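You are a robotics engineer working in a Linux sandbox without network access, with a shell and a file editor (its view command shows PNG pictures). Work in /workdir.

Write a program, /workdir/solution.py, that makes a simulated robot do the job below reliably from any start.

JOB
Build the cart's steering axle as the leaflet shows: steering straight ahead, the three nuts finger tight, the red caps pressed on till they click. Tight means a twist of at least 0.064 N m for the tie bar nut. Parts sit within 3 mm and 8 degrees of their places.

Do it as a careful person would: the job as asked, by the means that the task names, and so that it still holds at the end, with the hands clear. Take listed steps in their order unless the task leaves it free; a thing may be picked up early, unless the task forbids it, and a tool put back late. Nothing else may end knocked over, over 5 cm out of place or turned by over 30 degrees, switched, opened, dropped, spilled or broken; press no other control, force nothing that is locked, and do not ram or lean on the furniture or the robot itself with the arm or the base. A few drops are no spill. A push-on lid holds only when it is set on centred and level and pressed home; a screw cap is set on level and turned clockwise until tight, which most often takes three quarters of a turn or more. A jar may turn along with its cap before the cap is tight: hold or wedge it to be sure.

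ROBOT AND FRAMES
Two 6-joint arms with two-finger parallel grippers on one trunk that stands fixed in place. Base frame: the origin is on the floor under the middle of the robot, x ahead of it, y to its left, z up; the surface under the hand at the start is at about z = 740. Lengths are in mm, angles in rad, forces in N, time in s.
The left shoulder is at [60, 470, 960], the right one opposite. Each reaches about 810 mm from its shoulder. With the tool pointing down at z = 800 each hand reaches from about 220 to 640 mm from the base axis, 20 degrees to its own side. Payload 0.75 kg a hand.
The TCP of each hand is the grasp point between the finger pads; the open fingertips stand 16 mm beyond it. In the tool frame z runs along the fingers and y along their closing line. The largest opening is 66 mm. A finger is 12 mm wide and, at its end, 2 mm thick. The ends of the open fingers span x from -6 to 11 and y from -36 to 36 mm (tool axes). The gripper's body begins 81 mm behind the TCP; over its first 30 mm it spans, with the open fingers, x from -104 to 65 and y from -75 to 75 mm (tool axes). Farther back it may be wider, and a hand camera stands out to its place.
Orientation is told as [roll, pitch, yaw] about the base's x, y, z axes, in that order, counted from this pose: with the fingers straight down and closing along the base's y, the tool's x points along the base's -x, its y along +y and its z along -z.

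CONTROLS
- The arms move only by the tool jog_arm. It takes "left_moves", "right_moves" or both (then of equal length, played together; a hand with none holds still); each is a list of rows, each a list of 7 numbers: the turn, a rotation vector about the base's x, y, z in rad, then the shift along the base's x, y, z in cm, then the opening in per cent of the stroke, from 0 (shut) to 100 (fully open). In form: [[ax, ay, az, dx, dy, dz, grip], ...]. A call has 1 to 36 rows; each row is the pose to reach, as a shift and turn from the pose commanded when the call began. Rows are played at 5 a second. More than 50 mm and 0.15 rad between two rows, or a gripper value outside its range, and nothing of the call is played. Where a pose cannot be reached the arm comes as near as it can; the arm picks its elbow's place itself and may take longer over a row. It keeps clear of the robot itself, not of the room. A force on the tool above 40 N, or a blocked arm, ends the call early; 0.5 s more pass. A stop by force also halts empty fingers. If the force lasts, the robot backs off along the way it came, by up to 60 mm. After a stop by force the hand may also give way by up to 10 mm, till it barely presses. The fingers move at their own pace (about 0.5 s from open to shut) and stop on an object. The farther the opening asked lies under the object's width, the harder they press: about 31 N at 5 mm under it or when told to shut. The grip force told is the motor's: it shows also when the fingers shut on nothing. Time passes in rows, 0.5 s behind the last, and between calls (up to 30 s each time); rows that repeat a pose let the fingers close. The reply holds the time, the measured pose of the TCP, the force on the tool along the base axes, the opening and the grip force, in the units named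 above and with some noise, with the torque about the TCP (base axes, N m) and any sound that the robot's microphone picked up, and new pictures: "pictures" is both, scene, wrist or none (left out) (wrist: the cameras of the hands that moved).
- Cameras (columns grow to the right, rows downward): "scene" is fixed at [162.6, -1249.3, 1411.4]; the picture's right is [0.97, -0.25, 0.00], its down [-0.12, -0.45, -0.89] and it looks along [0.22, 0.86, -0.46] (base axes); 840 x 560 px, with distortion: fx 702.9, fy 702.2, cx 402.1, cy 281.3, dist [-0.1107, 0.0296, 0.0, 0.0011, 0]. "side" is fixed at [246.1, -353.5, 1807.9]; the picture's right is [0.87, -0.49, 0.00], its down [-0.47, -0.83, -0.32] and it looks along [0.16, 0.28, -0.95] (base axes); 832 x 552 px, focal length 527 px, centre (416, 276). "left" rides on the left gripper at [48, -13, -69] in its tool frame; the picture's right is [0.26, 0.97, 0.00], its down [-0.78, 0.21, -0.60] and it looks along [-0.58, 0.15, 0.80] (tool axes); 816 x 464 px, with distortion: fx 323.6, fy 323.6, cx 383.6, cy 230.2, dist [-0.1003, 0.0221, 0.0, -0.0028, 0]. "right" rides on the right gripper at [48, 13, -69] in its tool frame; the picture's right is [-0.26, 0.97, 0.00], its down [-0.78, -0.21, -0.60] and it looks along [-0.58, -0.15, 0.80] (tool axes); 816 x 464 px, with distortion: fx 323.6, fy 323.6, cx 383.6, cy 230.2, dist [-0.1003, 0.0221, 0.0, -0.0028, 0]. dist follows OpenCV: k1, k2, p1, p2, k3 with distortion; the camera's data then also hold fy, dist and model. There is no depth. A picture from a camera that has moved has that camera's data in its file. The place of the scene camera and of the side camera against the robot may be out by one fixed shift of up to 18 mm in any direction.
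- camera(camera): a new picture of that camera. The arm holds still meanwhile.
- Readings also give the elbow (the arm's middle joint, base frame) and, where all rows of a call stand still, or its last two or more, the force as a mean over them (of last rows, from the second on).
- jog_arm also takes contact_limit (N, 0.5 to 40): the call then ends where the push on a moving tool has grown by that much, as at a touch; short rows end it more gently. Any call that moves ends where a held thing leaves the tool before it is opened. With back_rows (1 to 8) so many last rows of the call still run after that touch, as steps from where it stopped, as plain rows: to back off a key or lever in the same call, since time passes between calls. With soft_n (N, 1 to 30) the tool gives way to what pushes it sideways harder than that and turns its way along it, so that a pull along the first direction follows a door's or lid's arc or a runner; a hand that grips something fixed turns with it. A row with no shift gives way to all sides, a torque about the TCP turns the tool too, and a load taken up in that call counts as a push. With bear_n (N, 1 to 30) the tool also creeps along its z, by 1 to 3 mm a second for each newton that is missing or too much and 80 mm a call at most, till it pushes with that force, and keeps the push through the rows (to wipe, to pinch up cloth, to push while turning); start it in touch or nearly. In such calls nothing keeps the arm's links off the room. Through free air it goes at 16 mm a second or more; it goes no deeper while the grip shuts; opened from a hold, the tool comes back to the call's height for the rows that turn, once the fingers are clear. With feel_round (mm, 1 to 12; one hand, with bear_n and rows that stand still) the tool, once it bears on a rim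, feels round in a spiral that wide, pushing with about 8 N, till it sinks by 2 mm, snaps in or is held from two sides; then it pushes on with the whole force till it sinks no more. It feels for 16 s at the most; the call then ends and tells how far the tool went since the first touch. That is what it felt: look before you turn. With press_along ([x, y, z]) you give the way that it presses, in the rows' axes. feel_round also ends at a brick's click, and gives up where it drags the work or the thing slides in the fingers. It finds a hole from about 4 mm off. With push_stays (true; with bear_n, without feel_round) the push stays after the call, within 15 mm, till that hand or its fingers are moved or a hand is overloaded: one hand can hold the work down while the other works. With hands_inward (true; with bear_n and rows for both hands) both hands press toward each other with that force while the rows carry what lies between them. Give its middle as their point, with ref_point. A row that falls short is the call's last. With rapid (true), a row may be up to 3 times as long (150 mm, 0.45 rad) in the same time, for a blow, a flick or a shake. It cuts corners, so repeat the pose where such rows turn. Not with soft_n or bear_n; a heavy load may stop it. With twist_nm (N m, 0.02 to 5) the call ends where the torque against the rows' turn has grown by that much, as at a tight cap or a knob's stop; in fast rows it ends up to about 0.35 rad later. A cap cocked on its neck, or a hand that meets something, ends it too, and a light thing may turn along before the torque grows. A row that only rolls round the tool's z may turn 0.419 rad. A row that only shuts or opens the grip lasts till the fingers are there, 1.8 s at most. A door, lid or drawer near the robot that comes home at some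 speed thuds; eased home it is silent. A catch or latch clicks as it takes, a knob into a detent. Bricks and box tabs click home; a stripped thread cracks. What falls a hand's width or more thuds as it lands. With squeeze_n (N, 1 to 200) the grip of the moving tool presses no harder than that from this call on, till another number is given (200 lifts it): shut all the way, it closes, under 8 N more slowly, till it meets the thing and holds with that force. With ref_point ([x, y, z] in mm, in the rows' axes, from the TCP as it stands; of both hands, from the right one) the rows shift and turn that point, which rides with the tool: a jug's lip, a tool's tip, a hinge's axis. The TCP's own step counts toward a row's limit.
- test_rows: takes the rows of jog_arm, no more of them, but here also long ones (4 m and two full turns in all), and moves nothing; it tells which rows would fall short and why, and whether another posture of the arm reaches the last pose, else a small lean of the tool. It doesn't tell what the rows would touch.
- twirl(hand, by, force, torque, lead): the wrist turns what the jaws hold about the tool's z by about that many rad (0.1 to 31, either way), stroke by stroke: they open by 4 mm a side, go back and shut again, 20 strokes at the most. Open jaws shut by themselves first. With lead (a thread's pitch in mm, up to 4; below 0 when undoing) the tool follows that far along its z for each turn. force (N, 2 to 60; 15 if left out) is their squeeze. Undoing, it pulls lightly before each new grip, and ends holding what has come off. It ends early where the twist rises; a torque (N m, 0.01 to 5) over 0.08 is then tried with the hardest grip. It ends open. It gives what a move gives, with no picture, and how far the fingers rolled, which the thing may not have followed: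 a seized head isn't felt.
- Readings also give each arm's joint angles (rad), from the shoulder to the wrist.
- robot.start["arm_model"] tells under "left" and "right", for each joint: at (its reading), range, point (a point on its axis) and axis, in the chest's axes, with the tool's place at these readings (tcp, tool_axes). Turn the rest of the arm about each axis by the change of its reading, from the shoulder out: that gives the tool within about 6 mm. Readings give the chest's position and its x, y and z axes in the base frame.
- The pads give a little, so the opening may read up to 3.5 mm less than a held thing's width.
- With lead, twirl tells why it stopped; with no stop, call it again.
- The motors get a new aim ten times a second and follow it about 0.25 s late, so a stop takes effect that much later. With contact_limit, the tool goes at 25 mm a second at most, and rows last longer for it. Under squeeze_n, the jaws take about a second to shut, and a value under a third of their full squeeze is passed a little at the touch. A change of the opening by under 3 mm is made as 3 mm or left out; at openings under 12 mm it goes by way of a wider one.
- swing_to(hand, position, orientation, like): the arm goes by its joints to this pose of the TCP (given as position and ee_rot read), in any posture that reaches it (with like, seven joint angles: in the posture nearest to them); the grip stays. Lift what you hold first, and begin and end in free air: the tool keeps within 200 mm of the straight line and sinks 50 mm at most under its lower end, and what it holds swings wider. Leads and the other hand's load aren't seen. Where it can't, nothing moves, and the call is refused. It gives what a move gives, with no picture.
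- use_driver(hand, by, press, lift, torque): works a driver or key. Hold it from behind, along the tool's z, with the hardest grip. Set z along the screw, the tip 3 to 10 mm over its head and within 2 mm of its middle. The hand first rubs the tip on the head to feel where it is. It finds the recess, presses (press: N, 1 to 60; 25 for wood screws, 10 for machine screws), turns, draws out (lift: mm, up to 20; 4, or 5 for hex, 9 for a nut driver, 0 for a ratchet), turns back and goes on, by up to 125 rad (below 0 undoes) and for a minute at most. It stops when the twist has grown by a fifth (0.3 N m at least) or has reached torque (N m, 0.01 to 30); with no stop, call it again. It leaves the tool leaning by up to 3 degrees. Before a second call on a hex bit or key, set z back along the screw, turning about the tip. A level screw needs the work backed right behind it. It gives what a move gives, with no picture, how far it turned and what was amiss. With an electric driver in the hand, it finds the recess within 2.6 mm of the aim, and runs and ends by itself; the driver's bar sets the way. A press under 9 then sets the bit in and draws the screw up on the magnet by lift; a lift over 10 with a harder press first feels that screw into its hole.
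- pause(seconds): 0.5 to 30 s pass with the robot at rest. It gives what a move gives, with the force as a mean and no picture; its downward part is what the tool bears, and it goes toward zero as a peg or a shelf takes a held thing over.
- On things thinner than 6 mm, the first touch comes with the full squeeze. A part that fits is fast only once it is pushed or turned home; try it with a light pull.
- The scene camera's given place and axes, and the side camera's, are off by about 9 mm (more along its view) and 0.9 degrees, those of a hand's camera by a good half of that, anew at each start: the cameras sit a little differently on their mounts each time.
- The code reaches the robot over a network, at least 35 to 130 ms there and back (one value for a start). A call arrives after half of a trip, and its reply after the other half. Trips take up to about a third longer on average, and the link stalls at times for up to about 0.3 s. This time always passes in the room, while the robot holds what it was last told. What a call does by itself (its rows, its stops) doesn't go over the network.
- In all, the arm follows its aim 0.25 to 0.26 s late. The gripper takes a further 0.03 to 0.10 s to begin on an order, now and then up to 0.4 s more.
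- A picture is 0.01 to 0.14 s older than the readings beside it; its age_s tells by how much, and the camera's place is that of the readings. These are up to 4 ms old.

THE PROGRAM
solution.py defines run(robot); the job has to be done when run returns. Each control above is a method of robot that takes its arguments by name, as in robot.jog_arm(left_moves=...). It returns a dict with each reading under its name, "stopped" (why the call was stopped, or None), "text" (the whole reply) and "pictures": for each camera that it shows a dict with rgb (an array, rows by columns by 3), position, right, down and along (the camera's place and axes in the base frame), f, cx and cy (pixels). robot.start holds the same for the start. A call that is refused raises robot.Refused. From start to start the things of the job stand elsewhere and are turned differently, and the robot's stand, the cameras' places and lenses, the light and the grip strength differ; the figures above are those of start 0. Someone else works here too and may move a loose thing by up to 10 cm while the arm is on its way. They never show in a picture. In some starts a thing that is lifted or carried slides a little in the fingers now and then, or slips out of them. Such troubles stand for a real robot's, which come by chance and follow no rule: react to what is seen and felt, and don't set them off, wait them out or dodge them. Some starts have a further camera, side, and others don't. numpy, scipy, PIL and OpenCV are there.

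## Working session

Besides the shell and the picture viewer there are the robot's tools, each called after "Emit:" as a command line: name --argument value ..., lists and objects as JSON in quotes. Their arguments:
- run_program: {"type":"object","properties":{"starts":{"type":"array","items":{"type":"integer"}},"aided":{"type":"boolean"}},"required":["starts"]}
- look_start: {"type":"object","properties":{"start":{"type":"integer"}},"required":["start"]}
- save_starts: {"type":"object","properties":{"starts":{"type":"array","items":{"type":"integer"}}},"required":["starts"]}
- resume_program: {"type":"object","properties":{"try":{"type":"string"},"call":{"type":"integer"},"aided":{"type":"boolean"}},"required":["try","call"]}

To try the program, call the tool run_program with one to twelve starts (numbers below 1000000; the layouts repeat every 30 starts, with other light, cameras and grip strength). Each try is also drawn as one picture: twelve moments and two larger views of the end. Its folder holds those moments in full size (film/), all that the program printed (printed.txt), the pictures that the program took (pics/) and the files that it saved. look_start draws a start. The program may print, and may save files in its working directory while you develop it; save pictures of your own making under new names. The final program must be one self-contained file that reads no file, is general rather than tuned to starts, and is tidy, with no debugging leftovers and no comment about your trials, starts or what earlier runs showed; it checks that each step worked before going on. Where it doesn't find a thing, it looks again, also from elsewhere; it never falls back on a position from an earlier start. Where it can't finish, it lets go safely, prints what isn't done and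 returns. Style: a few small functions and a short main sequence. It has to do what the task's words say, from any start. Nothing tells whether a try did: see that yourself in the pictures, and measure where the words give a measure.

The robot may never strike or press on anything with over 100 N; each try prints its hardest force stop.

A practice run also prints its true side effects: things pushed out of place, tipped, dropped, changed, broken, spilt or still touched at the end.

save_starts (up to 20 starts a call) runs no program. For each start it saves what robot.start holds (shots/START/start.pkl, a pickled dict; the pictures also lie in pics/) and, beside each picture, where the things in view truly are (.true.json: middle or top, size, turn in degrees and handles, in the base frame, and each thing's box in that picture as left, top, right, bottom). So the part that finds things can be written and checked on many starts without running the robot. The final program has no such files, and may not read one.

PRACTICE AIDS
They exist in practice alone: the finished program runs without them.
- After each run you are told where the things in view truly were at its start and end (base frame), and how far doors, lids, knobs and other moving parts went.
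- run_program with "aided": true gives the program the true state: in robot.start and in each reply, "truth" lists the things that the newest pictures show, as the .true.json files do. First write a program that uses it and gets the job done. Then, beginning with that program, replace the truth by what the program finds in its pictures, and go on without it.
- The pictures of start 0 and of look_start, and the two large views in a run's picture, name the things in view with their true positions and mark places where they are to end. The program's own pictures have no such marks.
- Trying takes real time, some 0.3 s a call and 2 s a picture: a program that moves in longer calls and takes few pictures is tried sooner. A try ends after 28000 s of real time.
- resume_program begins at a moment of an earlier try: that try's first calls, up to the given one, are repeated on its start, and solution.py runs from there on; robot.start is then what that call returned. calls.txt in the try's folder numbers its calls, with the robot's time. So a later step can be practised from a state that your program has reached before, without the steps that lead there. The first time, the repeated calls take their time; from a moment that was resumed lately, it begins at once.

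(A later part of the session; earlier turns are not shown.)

```bash
cd /workdir && cat src/a_geometry.py src/b_models.py
```

```text
"""Builds the cart's steering axle as its leaflet shows, with two arms and their hand cameras.

All places are in the jig's frame: the origin lies on the board under the middle kingpin, x points
away from the robot, y to its left and z up. Lengths are in mm and angles in rad.
"""
import copy
import itertools

import cv2
import numpy as np
from scipy import ndimage
from scipy.spatial import ConvexHull
from scipy.spatial.transform import Rotation

X, Y, Z = np.eye(3)
DOWN = np.diag([-1.0, 1.0, -1.0])
norm = np.linalg.norm


# ---------------------------------------------------------------- poses and solids

def unit(v):
    return v / np.maximum(norm(v, axis=-1, keepdims=True), 1e-12)


def turn(vector):
    vector = np.asarray(vector, float)
    return cv2.Rodrigues(vector)[0] if vector.ndim == 1 else Rotation.from_rotvec(vector).as_matrix()


def turn_of(rotation):
    return Rotation.from_matrix(rotation[:3, :3]).as_rotvec()


def pose(place=(0, 0, 0), rotation=np.eye(3)):
    T = np.zeros(np.broadcast_shapes(np.shape(place)[:-1], rotation.shape[:-2]) + (4, 4))
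    T[..., :3, :3], T[..., :3, 3], T[..., 3, 3] = rotation, place, 1
    return T


def nudge(six):
    """The pose made of a shift and a rotation vector."""
    return pose(six[:3], turn(six[3:]))


def inverse(T):
    return pose(-T[:3, :3].T @ T[:3, 3], T[:3, :3].T)


def carry(T, points):
    return np.asarray(points, float) @ np.swapaxes(T[..., :3, :3], -1, -2) + (T[:3, 3] if T.ndim == 2 else T[..., None, :3, 3])


def shifted(T, by):
    return pose(T[..., :3, 3] + by, T[..., :3, :3])


def wrap(angle):
    return (angle + np.pi) % (2 * np.pi) - np.pi


def yaw_of(T):
    return np.arctan2(T[1, 0] - T[0, 1], T[0, 0] + T[1, 1])


def angle_between(a, b):
    return np.arccos(np.clip(unit(a) @ unit(b), -1, 1))


def righting(axis):
    """The smallest rotation that takes this axis to the vertical."""
    return turn(unit(np.cross(axis, Z) + 1e-9 * X) * angle_between(axis, Z))


class Solid:
    """A convex solid of one colour, with sample points along its edges."""

    def __init__(self, colour, corners, step=2.5):
        hull = ConvexHull(corners)
        self.colour, self.corners = colour, hull.points[hull.vertices]
        self.planes = np.unique(hull.equations.round(5), axis=0)
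        self.middle = (self.corners.min(0) + self.corners.max(0)) / 2
        self.radius = norm(self.corners - self.middle, axis=1).max()
        rows = []
        for face, corner in itertools.product(range(len(hull.simplices)), range(3)):
            other = hull.neighbors[face, corner]
            first, second = hull.equations[face, :3], hull.equations[other, :3]
            if other > face and first @ second < 0.9999:
                a, b = hull.points[np.delete(hull.simplices[face], corner)]
                count = max(1, round(norm(b - a) / step))
                rows += [[a + (b - a) * (i + 0.5) / count, unit(b - a), first, second] for i in range(count)]
        self.samples = np.array(rows).transpose(1, 0, 2)

    def surface(self, cell):
        """Patches of the faces, about a cell wide: their middles, and their normals times their areas."""
        hull, random = ConvexHull(self.corners), np.random.default_rng(0)
        a, b, c = hull.points[hull.simplices].transpose(1, 0, 2)
        areas = norm(np.cross(b - a, c - a), axis=1) / 2
        faces = random.choice(len(areas), 20000, p=areas / areas.sum())
        points = (hull.points[hull.simplices[faces]] * random.dirichlet(np.ones(3), len(faces))[..., None]).sum(1)
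        normals = hull.equations[faces, :3]
        keys = np.c_[np.floor((points - self.middle) / cell), (1.3 * normals).round()]
        groups = np.unique(keys, axis=0, return_inverse=True)[1].ravel()
        sums = np.array([np.bincount(groups, column) for column in np.c_[points, normals, np.ones(len(faces))].T]).T
        sums = sums[sums[:, 6] > 0.15 * np.median(sums[:, 6])]
        return sums[:, :3] / sums[:, 6:], sums[:, 3:6] * areas.sum() / len(faces)

    def outline(self, eye):
        """Points and tangents of the silhouette as seen from the eye."""
        points, tangents, first, second = self.samples
        a, b = ((eye - points) * first).sum(1), ((eye - points) * second).sum(1)
        edge = a * b < 0
        sign = np.sign((np.cross(points - eye, tangents) * (first + second)).sum(1))
        return points[edge], (tangents * sign[:, None])[edge]

    def depth(self, eye, rays):
        """How far each ray goes till it meets the solid."""
        far = np.full(len(rays), np.inf)
        to = self.middle - eye
        along = rays @ to
        near = np.flatnonzero((to @ to - along ** 2 < self.radius ** 2) & (along > -self.radius))
        if len(near):
            slope = rays[near] @ self.planes[:, :3].T + 1e-12
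            t = -(self.planes[:, :3] @ eye + self.planes[:, 3]) / slope
            enter, leave = np.where(slope < 0, t, 0).max(1), np.where(slope > 0, t, np.inf).min(1)
            far[near] = np.where(enter < leave, enter, np.inf)
        return far


def thinned(points, cell):
    return points[np.unique((points / cell).round(), axis=0, return_index=True)[1]]


def circle(x, y, radius, sides=32):
    angles = np.arange(sides) * 2 * np.pi / sides
    return np.c_[x + radius * np.cos(angles), y + radius * np.sin(angles)]


def rounded(x0, x1, y0, y1, radius):
    return np.vstack([circle(x, y, radius, 16) for x in (x0 + radius, x1 - radius) for y in (y0 + radius, y1 - radius)])


def plate(colour, z0, z1, *outlines, step=2.5):
    points = np.vstack(outlines)
    return Solid(colour, np.vstack([np.c_[points, np.full(len(points), z)] for z in (z0, z1)]), step)


def box(colour, x0, x1, y0, y1, z0, z1, step=2.5):
    return plate(colour, z0, z1, list(itertools.product((x0, x1), (y0, y1))), step=step)


def lathe(colour, profile, x=0, y=0, place=np.eye(4), sides=32):
    """A turned solid from its (radius, height) profile."""
    rings = [np.c_[circle(x, y, radius, sides), np.full(sides, z)] for radius, z in profile]
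    return Solid(colour, carry(place, np.vstack(rings)), 1.5)


def cast(eye, rays, scene):
    """For each ray the distance to the first solid of the scene, and that solid's colour."""
    far, colour = np.full(len(rays), np.inf), np.full(len(rays), '', 'U8')
    for solids, T in scene:
        own_eye, own_rays = (eye - T[:3, 3]) @ T[:3, :3], rays @ T[:3, :3]
        for solid in solids:
            depth = solid.depth(own_eye, own_rays)
            colour[depth < far] = solid.colour
            far = np.minimum(far, depth)
    return far, colour

# ---------------------------------------------------------------- what things look like

WOODS = {'board', 'table', 'block'}
WOOD_COLOURS = {'board': np.array([200.0, 168.0, 108.0]), 'table': np.array([165.0, 122.0, 72.0])}

# For finding edges: signals of the linear channels that fall at a thing's outline, and the backgrounds where they do.
SIGNALS = {
    'black': (lambda r, g, b: -25 * r ** 0.55, WOODS | {'stand'}),
    'board': (lambda r, g, b: 35 * g ** 0.62, {'table'}),
    'block': (lambda r, g, b: -18 * g ** 0.62, {'board'}),
    'white': (lambda r, g, b: 45 * (b + 0.02) / (r + 0.04), WOODS | {'mirror', 'rim', 'stand'}),
    'red': (lambda r, g, b: 30 * (0.8 * r - 1.3 * g), WOODS | {'black', 'mirror', 'white', 'hand'}),
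    'orange': (lambda r, g, b: 30 * (0.8 * r - 1.2 * g), WOODS | {'black', 'mirror', 'hand'}),
    'blue': (lambda r, g, b: 30 * (b - 0.7 * r), WOODS | {'black', 'brass', 'mirror', 'hand'}),
    'brass': (lambda r, g, b: -60 * (b + 0.01) / (g + 0.02), WOODS | {'black', 'blue', 'white', 'hand'}),
}

# For finding things: margins that are over 0 on a colour, and over 1 where it is plain.
TESTS = {
    'black': lambda r, g, b: np.minimum((62 - r) / 15, (1.6 * r + 20 - b) / 6),
    'white': lambda r, g, b: np.minimum((b - 0.655 * r) / (0.05 * r + 1), np.minimum(r - 62, 1.15 * r - b) / 12),
    'rim': lambda r, g, b: TESTS['white'](r, g, b),
    'red': lambda r, g, b: np.minimum((0.5 * r - 8 - g) / 8, (b - 0.5 * g + 1) / 3),
    'orange': lambda r, g, b: np.minimum((0.6 * r - 6 - g) / 8, (0.62 * g - b) / 3),
    'blue': lambda r, g, b: np.minimum(b - 1.1 * r - 12, b - g - 10) / 6,
    'brass': lambda r, g, b: np.minimum((0.47 * g - 2 - b) / (0.07 * g + 1), (g - 0.58 * r) / 5),
    'wood': lambda r, g, b: np.minimum((0.655 * r - b) / (0.05 * r + 1), (r - 45) / 15),
}

TABLE_TOP, BEAM_TOP, PIN_TOP = -12.0, 24.5, 74.5
BOARD_X, BOARD_Y = (-134.4, 184.0), (-419.0, 419.0)
PINS, LEVER, PLATE, STUD_TOP, HUB_TOP = (-140.0, 0.0, 140.0), 78.0, 4.0, 31.0, 32.0
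PEGS, BAR_REST = [(-43.4, y, 9.0) for y in (-232, -284, -336)], (152.6, 0.0, 14.0)


def both(function):
    return [solid for side in (-1, 1) for solid in function(side)]


def beam():
    section = rounded(-12.5, 12.5, 0, BEAM_TOP, 2)
    tube = Solid('black', [(x, y, z) for x, z in section for y in (-165, 165)])
    tabs = [plate('black', 0, 2.3, rounded(-45, 45, y - 14, y + 14, 4)) for y in (-85, 85)]
    pins = [lathe('mirror', [(6, BEAM_TOP), (6, PIN_TOP - 1.5), (4.6, PIN_TOP - 0.3)], 0, y) for y in PINS]
    return [tube] + tabs + pins + [lathe('white', [(4.8, PIN_TOP - 0.3), (4.8, PIN_TOP)], 0, y) for y in PINS]


def blocks(side):
    return [box('block', -23, 23, side * 165.5, side * 175.5, 0, 17.4),
            *both(lambda end: [box('block', end * 13, end * 23, side * 110.5, side * 165.5, 0, 17.4)]),
            box('stand', 132, 173, side * 94, side * 106, 0, 14), box('stand', 44, 65, side * 315, side * 326, 0, 11)]


def finger(side):
    """A finger in the tool's frame at no opening: its tip exactly, the rest generously."""
    def frustum(colour, *faces):
        return Solid(colour, [(x, side * y, z) for xs, ys, z in faces for x in xs for y in ys], 1.0)
    bulge = [(x, side * y, z) for x, z in circle(8, -42, 19, 12) for y in (5, 30)]
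    return [frustum('black', ((-1.6, 8.4), (0, 1.7), 15.8), ((-15, 15.2), (3.6, 19), -22)),
            frustum('hand', ((-14, 16), (3, 19), -17), ((-28, 22), (7, 40), -81)), Solid('hand', bulge, 10)]


JIG = [box('table', -190, 480, -750, 750, -40, TABLE_TOP, 200), box('board', *BOARD_X, *BOARD_Y, TABLE_TOP, 0, 10),
       *beam(), *both(blocks), lathe('block', [(12.7, 0), (12.7, 21)], -95, -125),
       *[lathe('stand', [(6.5, 0), (6.5, 9)], x, y) for x, y, _ in PEGS]]
FINGERS = {side: finger(side) for side in (-1, 1)}


class Kind:
    """A kind of part. Its frame lies as it is fitted, with the origin at the lower mouth of its bore.

    grips are (height, width) across a round part, or (point, closing direction, width) on any other.
    A round part looks the same after one of its so many turns, and an even one also upside down.
    """

    def __init__(self, name, colour, solids, grips, turns=1, even=False, rests=(0,), marks=None):
        self.name, self.colour, self.solids, self.turns, self.even = name, colour, solids, turns, even
        self.grips = [(Z * grips[0], Y, grips[1])] if turns > 1 else grips
        self.rests = [[tilt] for tilt in rests]
        self.slants = [0.4, 0.8, 1.2, 1.9, 2.3, 2.7] if turns > 1 else [0.1, 0.2, 0.35, 0.55]
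        corners = np.vstack([solid.corners for solid in solids])
        self.middle, self.height = (corners.min(0) + corners.max(0)) / 2, corners[:, 2].max()
        self.radius = norm(corners - self.middle, axis=1).max()
        self.skin = thinned(np.vstack([solid.samples[0] for solid in solids]), 3.5 if self.radius < 100 else 6)
        self.marks = marks or [self.open_surface(solid) for solid in solids if solid.colour in TESTS]

    def open_surface(self, solid):
        """The patches of one of its solids that no other hides."""
        points, areas = solid.surface(np.clip(self.radius / 4.5, 2, 0.6 * solid.radius))
        hidden = [(points @ other.planes[:, :3].T + other.planes[:, 3] < 0.02).all(1) for other in self.solids if other is not solid]
        keep = ~np.any(hidden + [np.zeros(len(points), bool)], 0)
        return solid.colour, points[keep], areas[keep] * (3 if solid.colour == 'brass' else 1)


def faced_ring(radius, height):
    """A ring of which only the faces have a colour of their own."""
    return [lathe('rim', [(radius - 0.05, 0.1), (radius - 0.05, height - 0.1)]),
            *[lathe('white', [(radius, z), (radius, z + 0.1)]) for z in (0, height - 0.1)]]


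def hub_and_stud():
    return [lathe('black', [(10.8, 0), (10.8, HUB_TOP)]),
            lathe('brass', [(4, PLATE), (4, STUD_TOP - 1), (3, STUD_TOP)], LEVER)]


def hub_grips():
    return [(Z * 24, turn(Z * yaw)[:, 0], 21.6) for yaw in np.arange(12) * np.pi / 12]


def knuckle(name, side):
    outward = pose(Z * 16.5, turn(-X * side * np.pi / 2))
    solids = [plate('black', 0, PLATE, circle(0, 0, 11), circle(LEVER, 0, 11)), *hub_and_stud(),
              lathe('black', [(9.5, 5), (9.5, 16)], place=outward), lathe('white', [(6, 16), (6, 66)], place=outward)]
    return Kind(name, 'black', solids, hub_grips())


def yoke():
    waist = [(x, side * y) for x, y in ((-35, 16), (-10, 23), (20, 23)) for side in (-1, 1)]
    solids = [plate('black', 0, PLATE, rounded(-91, -10, -16, 16, 12)), plate('black', 0, PLATE, waist, circle(LEVER, 0, 13))]
    return Kind('yoke', 'black', solids + hub_and_stud(), hub_grips())


def tie_bar():
    solids = [plate('black', 0, PLATE, circle(0, y, 11), rounded(-11, 11, -20, 20, 1)) for y in (-140, 140)]
    bulge = plate('black', 0, PLATE, circle(0, 0, 17), rounded(-11, 11, -32, 32, 1))
    return Kind('tie bar', 'black', solids + [bulge], [(Z * 0.0, X, 34.0)])


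def leaflet():
    slope = pose(Z * TABLE_TOP, turn(-Y * 1.08))
    paper = [(x, y, 0) for x in (4, 30, 70) for y in (-200, 200)] + [(4, y, 0) for y in range(-180, 181, 30)]
    around = [(-7, y, TABLE_TOP) for y in range(-200, 201, 40)] + [(x, y, TABLE_TOP) for x in (0, 8) for y in (-212, 212)]
    marks = [('white', carry(slope, paper), np.tile(slope[:3, 2], (len(paper), 1))), ('wood', np.array(around), np.tile(Z, (len(around), 1)))]
    sheet = carry(slope, box('paper', 0, 290, -206, 206, -3, 0, 100).corners)
    return Kind('leaflet', 'white', [Solid('paper', np.vstack([sheet, sheet * (1, 1, 0) + (20, 0, TABLE_TOP)]), 50)], [], marks=marks)


COLLAR = Kind('thrust collar', 'white', faced_ring(12.3, 8), (4, 24.6), 24, True, (0, np.pi / 2))
WASHER = Kind('washer', 'white', faced_ring(10.5, 2), (0.3, 21), 24, True)
SPACER = Kind('spacer', 'blue', [lathe('blue', [(7.8, 0), (7.8, 10)])], (5, 15.6), 24, True, (0, np.pi / 2))
CAP = Kind('red cap', 'red', [lathe('red', [(11, 0), (11, 11.5), (9, 14)])], (6, 22), 24, rests=(0, np.pi / 2, np.pi))
NUT = Kind('nut', 'brass', [lathe('brass', [(7.4, 0), (7.4, 5.5)], sides=6), lathe('brass', [(6.2, 5), (6.2, 7.5), (5.5, 8)])],
           (2.5, 13), 6, rests=(0, np.pi / 2, np.pi))
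DRAWBAR_PIN = Kind('drawbar pin', 'orange', [lathe('mirror', [(4, 0), (4, 30)]), lathe('orange', [(10, 30), (10, 42), (8.5, 44)])],
                   (35, 20), 24, rests=(0, 1.37, np.pi))
YOKE, TIE_BAR, LEAFLET = yoke(), tie_bar(), leaflet()
RIGHT_KNUCKLE, LEFT_KNUCKLE = knuckle('right knuckle', -1), knuckle('left knuckle', 1)
```

```bash
cd /workdir && cat src/c_view.py src/d_arm.py src/e_calibration.py
```

```text
# ---------------------------------------------------------------- pictures

class View:
    """A hand camera's picture, with the camera's pose and the fingers that stand in it."""

    def __init__(self, picture, q, opening, mount):
        self.rgb, self.q, self.opening, self.mount = picture['rgb'], q, opening, mount
        self.camera, self.tool, self.fingers, self.gain = None, None, [], None
        self.focal = np.array([picture['f'], picture.get('fy', picture['f'])])
        self.centre = np.array([picture['cx'], picture['cy']]) - 0.5
        self.dist = np.array(picture.get('dist', np.zeros(5)), float)
        self.signals, self.smooth = {}, cv2.GaussianBlur(self.rgb, (0, 0), 0.9)

    @property
    def eye(self):
        return self.camera[:3, 3]

    def flat(self, points, camera=None):
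        """Undistorted picture coordinates of points."""
        seen = carry(inverse(self.camera if camera is None else camera), points)
        return seen[..., :2] / np.maximum(seen[..., 2:], 1.0)

    def distort(self, flat):
        k1, k2, p1, p2, k3 = self.dist
        x, y = flat[..., 0], flat[..., 1]
        r = np.minimum(x * x + y * y, 3.5)
        gain = 1 + r * (k1 + r * (k2 + r * k3))
        bent = np.stack([x * gain + 2 * p1 * x * y + p2 * (r + 2 * x * x),
                         y * gain + 2 * p2 * x * y + p1 * (r + 2 * y * y)], -1)
        return bent * self.focal + self.centre

    def pixels(self, points):
        return self.distort(self.flat(points))

    def inside(self, pixels, margin=2):
        return ((pixels >= margin) & (pixels <= np.array(self.rgb.shape[1::-1]) - 1 - margin)).all(-1)

    def rays(self, flat):
        return unit(np.c_[flat, np.ones(len(flat))] @ self.camera[:3, :3].T)

    def signal(self, colour):
        """An image that falls at the outline of things of this colour."""
        if colour not in self.signals:
            linear = cv2.GaussianBlur((self.rgb * self.balance() / 200) ** 1.6, (0, 0), 0.7)
            self.signals[colour] = SIGNALS[colour][0](*linear.transpose(2, 0, 1)).astype('f4')
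        return self.signals[colour]

    def colours(self, pixels):
        """The balanced red, green and blue at a grid of pixels."""
        return (self.sample(self.smooth, pixels) * self.balance()).transpose(2, 0, 1)

    def balance(self):
        """The gains that give the wood its usual colour."""
        if self.gain is None:
            flat = np.mgrid[-1.2:1.3:0.06, -0.7:0.7:0.05].reshape(2, -1).T
            flat = flat[self.inside(self.distort(flat))]
            met = cast(self.eye, self.rays(flat), [(JIG[:2], np.eye(4))] + self.fingers)[1]
            wood = 'board' if (met == 'board').sum() > 60 else 'table'
            u, v = self.distort(flat[met == wood]).astype(int).T
            colours = self.rgb[v, u].astype('f4')
            lit = colours[colours[:, 1] >= np.median(colours[:, 1])] if len(colours) > 30 else [WOOD_COLOURS[wood]]
            self.gain = (WOOD_COLOURS[wood] / np.maximum(np.median(lit, 0), 20)).astype('f4')
        return self.gain

    def edges(self, solids, T, scene, reach):
        """Looks for a body's silhouette within so many pixels of where it is expected.

        Gives the visible silhouette points in the body's frame, their normals and the edges' places
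        in undistorted coordinates, and whether an edge was found.
        """
        eye = carry(inverse(T), self.eye)
        outlines = [solid.outline(eye) for solid in solids]
        own, tangents = (np.vstack([outline[i] for outline in outlines]) for i in (0, 1))
        colours = np.repeat([solid.colour for solid in solids], [len(outline[0]) for outline in outlines])
        points, pixel = carry(T, own), 1 / self.focal[0]
        flat = self.flat(points)
        along = unit(self.flat(carry(T, own + 0.1 * tangents)) - flat)
        normals = np.c_[-along[:, 1], along[:, 0]]
        keep = self.inside(self.distort(flat), 4) & np.isin(colours, list(SIGNALS)) & (norm(flat, axis=1) < 1.8)
        own, points, flat, along, normals, colours = (a[keep] for a in (own, points, flat, along, normals, colours))
        probes = np.vstack([flat + normals * pixel * d for d in (-0.3, 1.0, 3.0)])
        far, met = (a.reshape(3, -1) for a in cast(self.eye, self.rays(probes), scene + self.fingers))
        distance = norm(points - self.eye, axis=1)
        keep = (far[0] > distance - 4) & (met[0] == colours) & (far[1:] > distance - 12).all(0)
        keep &= np.array([{a, b} <= SIGNALS[c][1] for c, a, b in zip(colours, *met[1:])], bool)
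        own, flat, along, normals, colours = (a[keep] for a in (own, flat, along, normals, colours))
        steps = np.arange(-reach - 1.5, reach + 1.6, 0.5)
        offset, found = np.zeros(len(own)), np.zeros(len(own), bool)
        for colour in set(colours):
            rows = np.flatnonzero(colours == colour)
            line = flat[rows, None] + normals[rows, None] * steps[:, None] * pixel
            profile = np.mean([self.sample(self.signal(colour), self.distort(line + along[rows, None] * d * pixel))
                               for d in (-1, 0, 1)], 0)
            offset[rows], found[rows] = steepest_fall(profile, steps, reach)
        return own, normals, flat + normals * offset[:, None] * pixel, found

    @staticmethod
    def sample(image, pixels):
        u, v = pixels.astype('f4').transpose(2, 0, 1)
        return cv2.remap(image, u, v, cv2.INTER_LINEAR, borderMode=cv2.BORDER_REPLICATE)

    def misses(self, edges, T, camera=None):
        """How many pixels the found edges lie from the body's outline at this pose."""
        own, normals, places, found = edges
        return ((self.flat(carry(T, own), camera) - places) * normals).sum(1)[found] * self.focal[0]


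def steepest_fall(profiles, steps, reach):
    """Where each profile falls most steeply, with a liking for the middle, and whether that is an edge."""
    fall, at = profiles[:, :-4] - profiles[:, 4:], steps[2:-2]
    rows = np.arange(len(fall))
    peaks = (fall[:, 1:-1] >= fall[:, :-2]) & (fall[:, 1:-1] > fall[:, 2:])
    best = 1 + (fall[:, 1:-1] * peaks / (1 + (at[1:-1] / reach) ** 2)).argmax(1)
    a, b, c = (fall[rows, best + i] for i in (-1, 0, 1))
    fine = np.clip(0.5 * (a - c) / np.minimum(a - 2 * b + c, -1e-6), -1, 1)
    return at[best] + 0.5 * fine, peaks[rows, best - 1] & (b > 1)


def solve(misses, start, mean, spread, scale, rounds=3):
    """Robust least squares on pixel misses, with a Gaussian prior. Gives the values and their covariance."""
    values, steps = np.array(start, float), np.diag(np.minimum(spread, 1.0) * 0.01)
    base = misses(values)
    slope = np.array([(misses(values + step) - base) / step.sum() for step in steps]).reshape(len(values), -1).T
    for _ in range(rounds):
        miss = base + slope @ (values - start)
        weight = 1 / (1 + (miss / scale) ** 2) ** 2 / max(scale, 1.0) ** 2 / 2
        covariance = np.linalg.inv(slope.T @ (slope * weight[:, None]) + np.diag(spread ** -2.0))
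        values = values - covariance @ (slope.T @ (weight * miss) + (values - mean) / spread ** 2)
    return values, covariance

# ---------------------------------------------------------------- the arms

UPPER_ARM, FOREARM, HAND = 305.94, 300.0, 200.0
LOWEST = np.array([-2.9, -1.2, 0.45, -1.9, 0.35, -2.9])
HIGHEST = np.array([2.9, 1.39, 2.7, 1.9, 2.1, 2.9])
FRICTION = np.array([1.5, 12.0, 5.5, 2.0, 2.5, 1.5]) / 1000
SAG = np.array([0, 12.0, 5.0, 0, 5.0, 0]) / 1000
STROKE = 66.0


def forward(q):
    """The tool's pose from the shoulder at these joint angles."""
    waist = turn(Z * q[0])
    forearm = waist @ turn(Y * (q[1] + q[2]))
    tool = forearm @ turn(Z * q[3]) @ turn(Y * q[4]) @ turn(Z * q[5])
    return pose(waist @ turn(Y * q[1])[:, 2] * UPPER_ARM + forearm[:, 2] * FOREARM + tool[:, 2] * HAND, tool)


def backward(T):
    """The joint angles for one tool pose from the shoulder, or for many."""
    x, y, z = np.moveaxis(T[..., :3, 3] - HAND * T[..., :3, 2], -1, 0)
    waist = np.arctan2(y, x)
    bend = np.arccos(np.clip((x * x + y * y + z * z - UPPER_ARM ** 2 - FOREARM ** 2) / (2 * UPPER_ARM * FOREARM), -1, 0.93))
    lift = np.arctan2(np.hypot(x, y), z) - np.arctan2(FOREARM * np.sin(bend), UPPER_ARM + FOREARM * np.cos(bend))
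    forearm = Rotation.from_euler('ZY', np.stack([waist, lift + bend], -1).reshape(-1, 2)).as_matrix()
    M = np.swapaxes(forearm, -1, -2).reshape(T[..., :3, :3].shape) @ T[..., :3, :3]
    return np.stack([waist, lift, bend, np.arctan2(M[..., 1, 2], M[..., 0, 2]), np.arccos(np.clip(M[..., 2, 2], -1, 1)),
                     np.arctan2(M[..., 2, 1], -M[..., 2, 0])], -1)


def gap(T, goal):
    """The shift and the turn from a pose to a goal."""
    return np.r_[goal[:3, 3] - T[:3, 3], turn_of(goal[:3, :3] @ T[:3, :3].T)]


class Arm:
    """An arm with its camera. Its errors are the shoulder's place and the offsets of joints, fingers and camera."""

    def __init__(self, robot, hand):
        self.robot, self.hand, self.side = robot, hand, 1 if hand == 'left' else -1
        self.mounted = np.add(robot.start['chest position'], robot.start['arm_model'][hand]['point'][1])
        self.errors = np.r_[self.mounted - (430, 0, 752), np.zeros(15)]
        self.width, self.slack = STROKE, np.zeros(6)
        self.read(robot.start)
        self.anchor()

    def read(self, reply):
        self.reply, self.opening = reply, reply[self.hand + '_opening']
        rotation = Rotation.from_euler('xyz', reply[self.hand + '_ee_rot']).as_matrix() @ DOWN
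        self.told = pose(reply[self.hand + '_position'], rotation)
        self.q = backward(shifted(self.told, -self.mounted))

    def anchor(self):
        """Reckons the command from the reading, as it stands in free air."""
        self.command = self.q - SAG + FRICTION * self.slack

    @property
    def shoulder(self):
        return self.errors[:3]

    def tool(self, q=None, errors=None):
        """The tool's true pose."""
        errors = self.errors if errors is None else errors
        return shifted(forward((self.q if q is None else q) + errors[3:9]), errors[:3]) @ pose(errors[9:12])

    def joints(self, T):
        """The readings at which the tool truly has this pose."""
        return backward(pose(-self.shoulder) @ T @ pose(-self.errors[9:12])) - self.errors[3:9]

    def reaches(self, T):
        q = self.joints(T)
        return ((q > LOWEST) & (q < HIGHEST)).all(-1)

    def slope(self, held):
        """How a held frame shifts and turns with each joint."""
        now = self.tool() @ held
        return np.array([gap(now, self.tool(self.q + step) @ held) for step in np.eye(6) * 1e-4]).T * 1e4

    def camera(self, view, errors=None):
        errors = self.errors if errors is None else errors
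        return self.tool(view.q, errors) @ view.mount @ nudge(errors[12:])

    def place_view(self, view):
        view.camera, view.tool = self.camera(view), self.tool(view.q)
        view.fingers = [(FINGERS[side], view.tool @ pose(Y * side * view.opening / 2)) for side in FINGERS]

    def look(self):
        """The picture of the last reply, or else a new one."""
        if self.hand not in self.reply['pictures']:
            self.read(self.robot.camera(camera=self.hand))
        picture = self.reply['pictures'][self.hand]
        axes = Rotation.from_matrix(np.array([picture['right'], picture['down'], picture['along']]).T).as_matrix()
        view = View(picture, self.q, self.opening, inverse(self.told) @ pose(picture['position'], axes))
        self.place_view(view)
        return view

    def play(self, commands, **options):
        """Plays joint commands as rows."""
        start = forward(self.command)
        steps = [gap(start, forward(command)) for command in commands]
        rows = [[*step[3:], *step[:3] / 10, 100 * self.width / STROKE] for step in steps]
        self.read(self.robot.jog_arm(**{self.hand + '_moves': np.array(rows).tolist()}, **options))
        self.command = commands[-1]
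        whole = not self.reply['stopped'] and not any('out of reach' in key for key in self.reply)
        if not whole:
            self.anchor()
        return whole

    def follow(self, path, rest=1, picture=False, lead=None):
        """Moves through joint readings, with the commands leading by the sag and the friction."""
        lead = self.command - self.q - FRICTION * self.slack if lead is None else lead
        commands, last = [self.command], self.q
        for q in path:
            self.slack, last = np.clip(self.slack + (q - last) / 0.001, -1, 1), q
            command = q + lead + FRICTION * self.slack
            step = gap(forward(commands[-1]), forward(command))
            count = int(max(norm(step[:3]) / 42, norm(step[3:]) / 0.125)) + 1
            commands += list(np.linspace(commands[-1], command, count + 1)[1:])
        commands = commands[1:]
        while len(commands) > 22:
            if not self.play(commands[:22]):
                return False
            commands = commands[22:]
        return self.play(commands + commands[-1:] * rest, **({'pictures': 'wrist'} if picture else {}))

    def line(self, start, goal, step):
        """Joint readings along a straight line."""
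        way = gap(start, goal)
        shares = np.linspace(0, 1, int(max(norm(way[:3]) / step, norm(way[3:]) / 0.1)) + 2)[1:]
        return [self.joints(pose(start[:3, 3] + way[:3] * s, turn(way[3:] * s) @ start[:3, :3])) for s in shares]

    def slide(self, goal, step=10.0, **options):
        return self.follow(self.line(self.tool(), goal, step), **options)

    def trim(self, goal, held=np.eye(4), tolerance=0.3, tries=4):
        """Brings a held frame over its goal by small moves, mostly of the wrist, which has little friction."""
        weights, costs = np.diag([10, 10, 0.7, 60, 60, 200.0]), np.diag([40, 500, 500, 40, 40, 40.0])
        for _ in range(tries):
            miss = gap(self.tool() @ held, goal)
            if norm(miss[:2]) < tolerance and abs(miss[2]) < 1.5 and abs(miss[5]) < tolerance / 60:
                break
            slope = weights @ self.slope(held)
            self.follow([self.q + np.linalg.solve(slope.T @ slope + costs ** 2, slope.T @ weights @ miss)])

    def grip(self, width, **options):
        self.width = float(np.clip(width, 0, STROKE))
        self.play([self.command] * 4, **options)
# ---------------------------------------------------------------- finding the jig and the arms' errors

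ERROR_SPREAD = np.array([30, 30, 10] + [0.06] + [0.04] * 5 + [0.6] * 3 + [5] * 3 + [0.008] * 3)


def find_beam(view):
    """Where the beam's dark shape lies in a picture: how well it matches, and its pose."""
    cell, half = 3.0, 110
    ground = (np.mgrid[-half:half + 1, -half:half + 1] * cell).reshape(2, -1).T
    points = np.c_[ground, np.full(len(ground), 12.0)]
    pixels = view.pixels(points)
    seen = view.inside(pixels) & np.isinf(cast(view.eye, unit(points - view.eye), view.fingers)[0])
    dark = TESTS['black'](*view.colours(pixels.reshape(2 * half + 1, -1, 2))) > 0
    image, best = ((dark - 0.1) * seen.reshape(dark.shape)).astype('f4'), (0, None)
    for yaw in np.arange(-0.3, 0.31, 0.04):
        ahead, y = ((np.mgrid[-66:67, -70:71] * cell).transpose(1, 2, 0) @ turn(Z * yaw)[:2, :2]).transpose(2, 0, 1)
        x, y = abs(ahead), abs(y)
        tube, tabs = (x < 13) & (y < 165), (x > 15) & (x < 50) & (abs(y - 85) < 16)
        around = (x < 60) & (y < 195) & ((x > 25) | (y > 180)) & ((x > 54) | (abs(y - 85) > 26))
        bar = (abs(ahead - 152) < 25) & (y < 150)
        shape = (tube + 2.0 * tabs - 0.5 * around + 0.4 * bar).astype('f4')
        scores = cv2.filter2D(image, -1, shape, borderType=cv2.BORDER_CONSTANT) / shape.clip(0).sum()
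        if scores.max() > best[0]:
            best = scores.max(), pose((*ground[scores.argmax()], 0), turn(Z * yaw))
    return best


def fit_errors(arm, views, prior, reaches):
    """Fits the arm's errors to the edges of the jig and of its own fingers. Gives the share that fits in each view."""
    for reach in reaches:
        found = []
        for view in views:
            arm.place_view(view)
            scene = [(JIG, np.eye(4))]
            view_reach = reach if view is views[-1] or reach < 4 else 4
            found.append((view.edges(JIG, np.eye(4), scene, view_reach),
                          [view.edges(solids[:1], T, scene, 1.5 * view_reach) for solids, T in view.fingers]))

        def misses(errors):
            parts = []
            for view, (jig, tips) in zip(views, found):
                camera, tool = arm.camera(view, errors), arm.tool(view.q, errors)
                parts.append(view.misses(jig, np.eye(4), camera))
                parts += [0.4 * view.misses(tip, tool @ pose(Y * side * view.opening / 2), camera) for side, tip in zip(FINGERS, tips)]
            return np.concatenate(parts)
        arm.errors = solve(misses, arm.errors, prior, ERROR_SPREAD, max(reach / 3, 0.6), 5)[0]
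    for view in views:
        arm.place_view(view)
    return np.array([(abs(view.misses(jig, np.eye(4))) < 1.2).sum() / max(len(jig[0]), 50) for view, (jig, _) in zip(views, found)])
```

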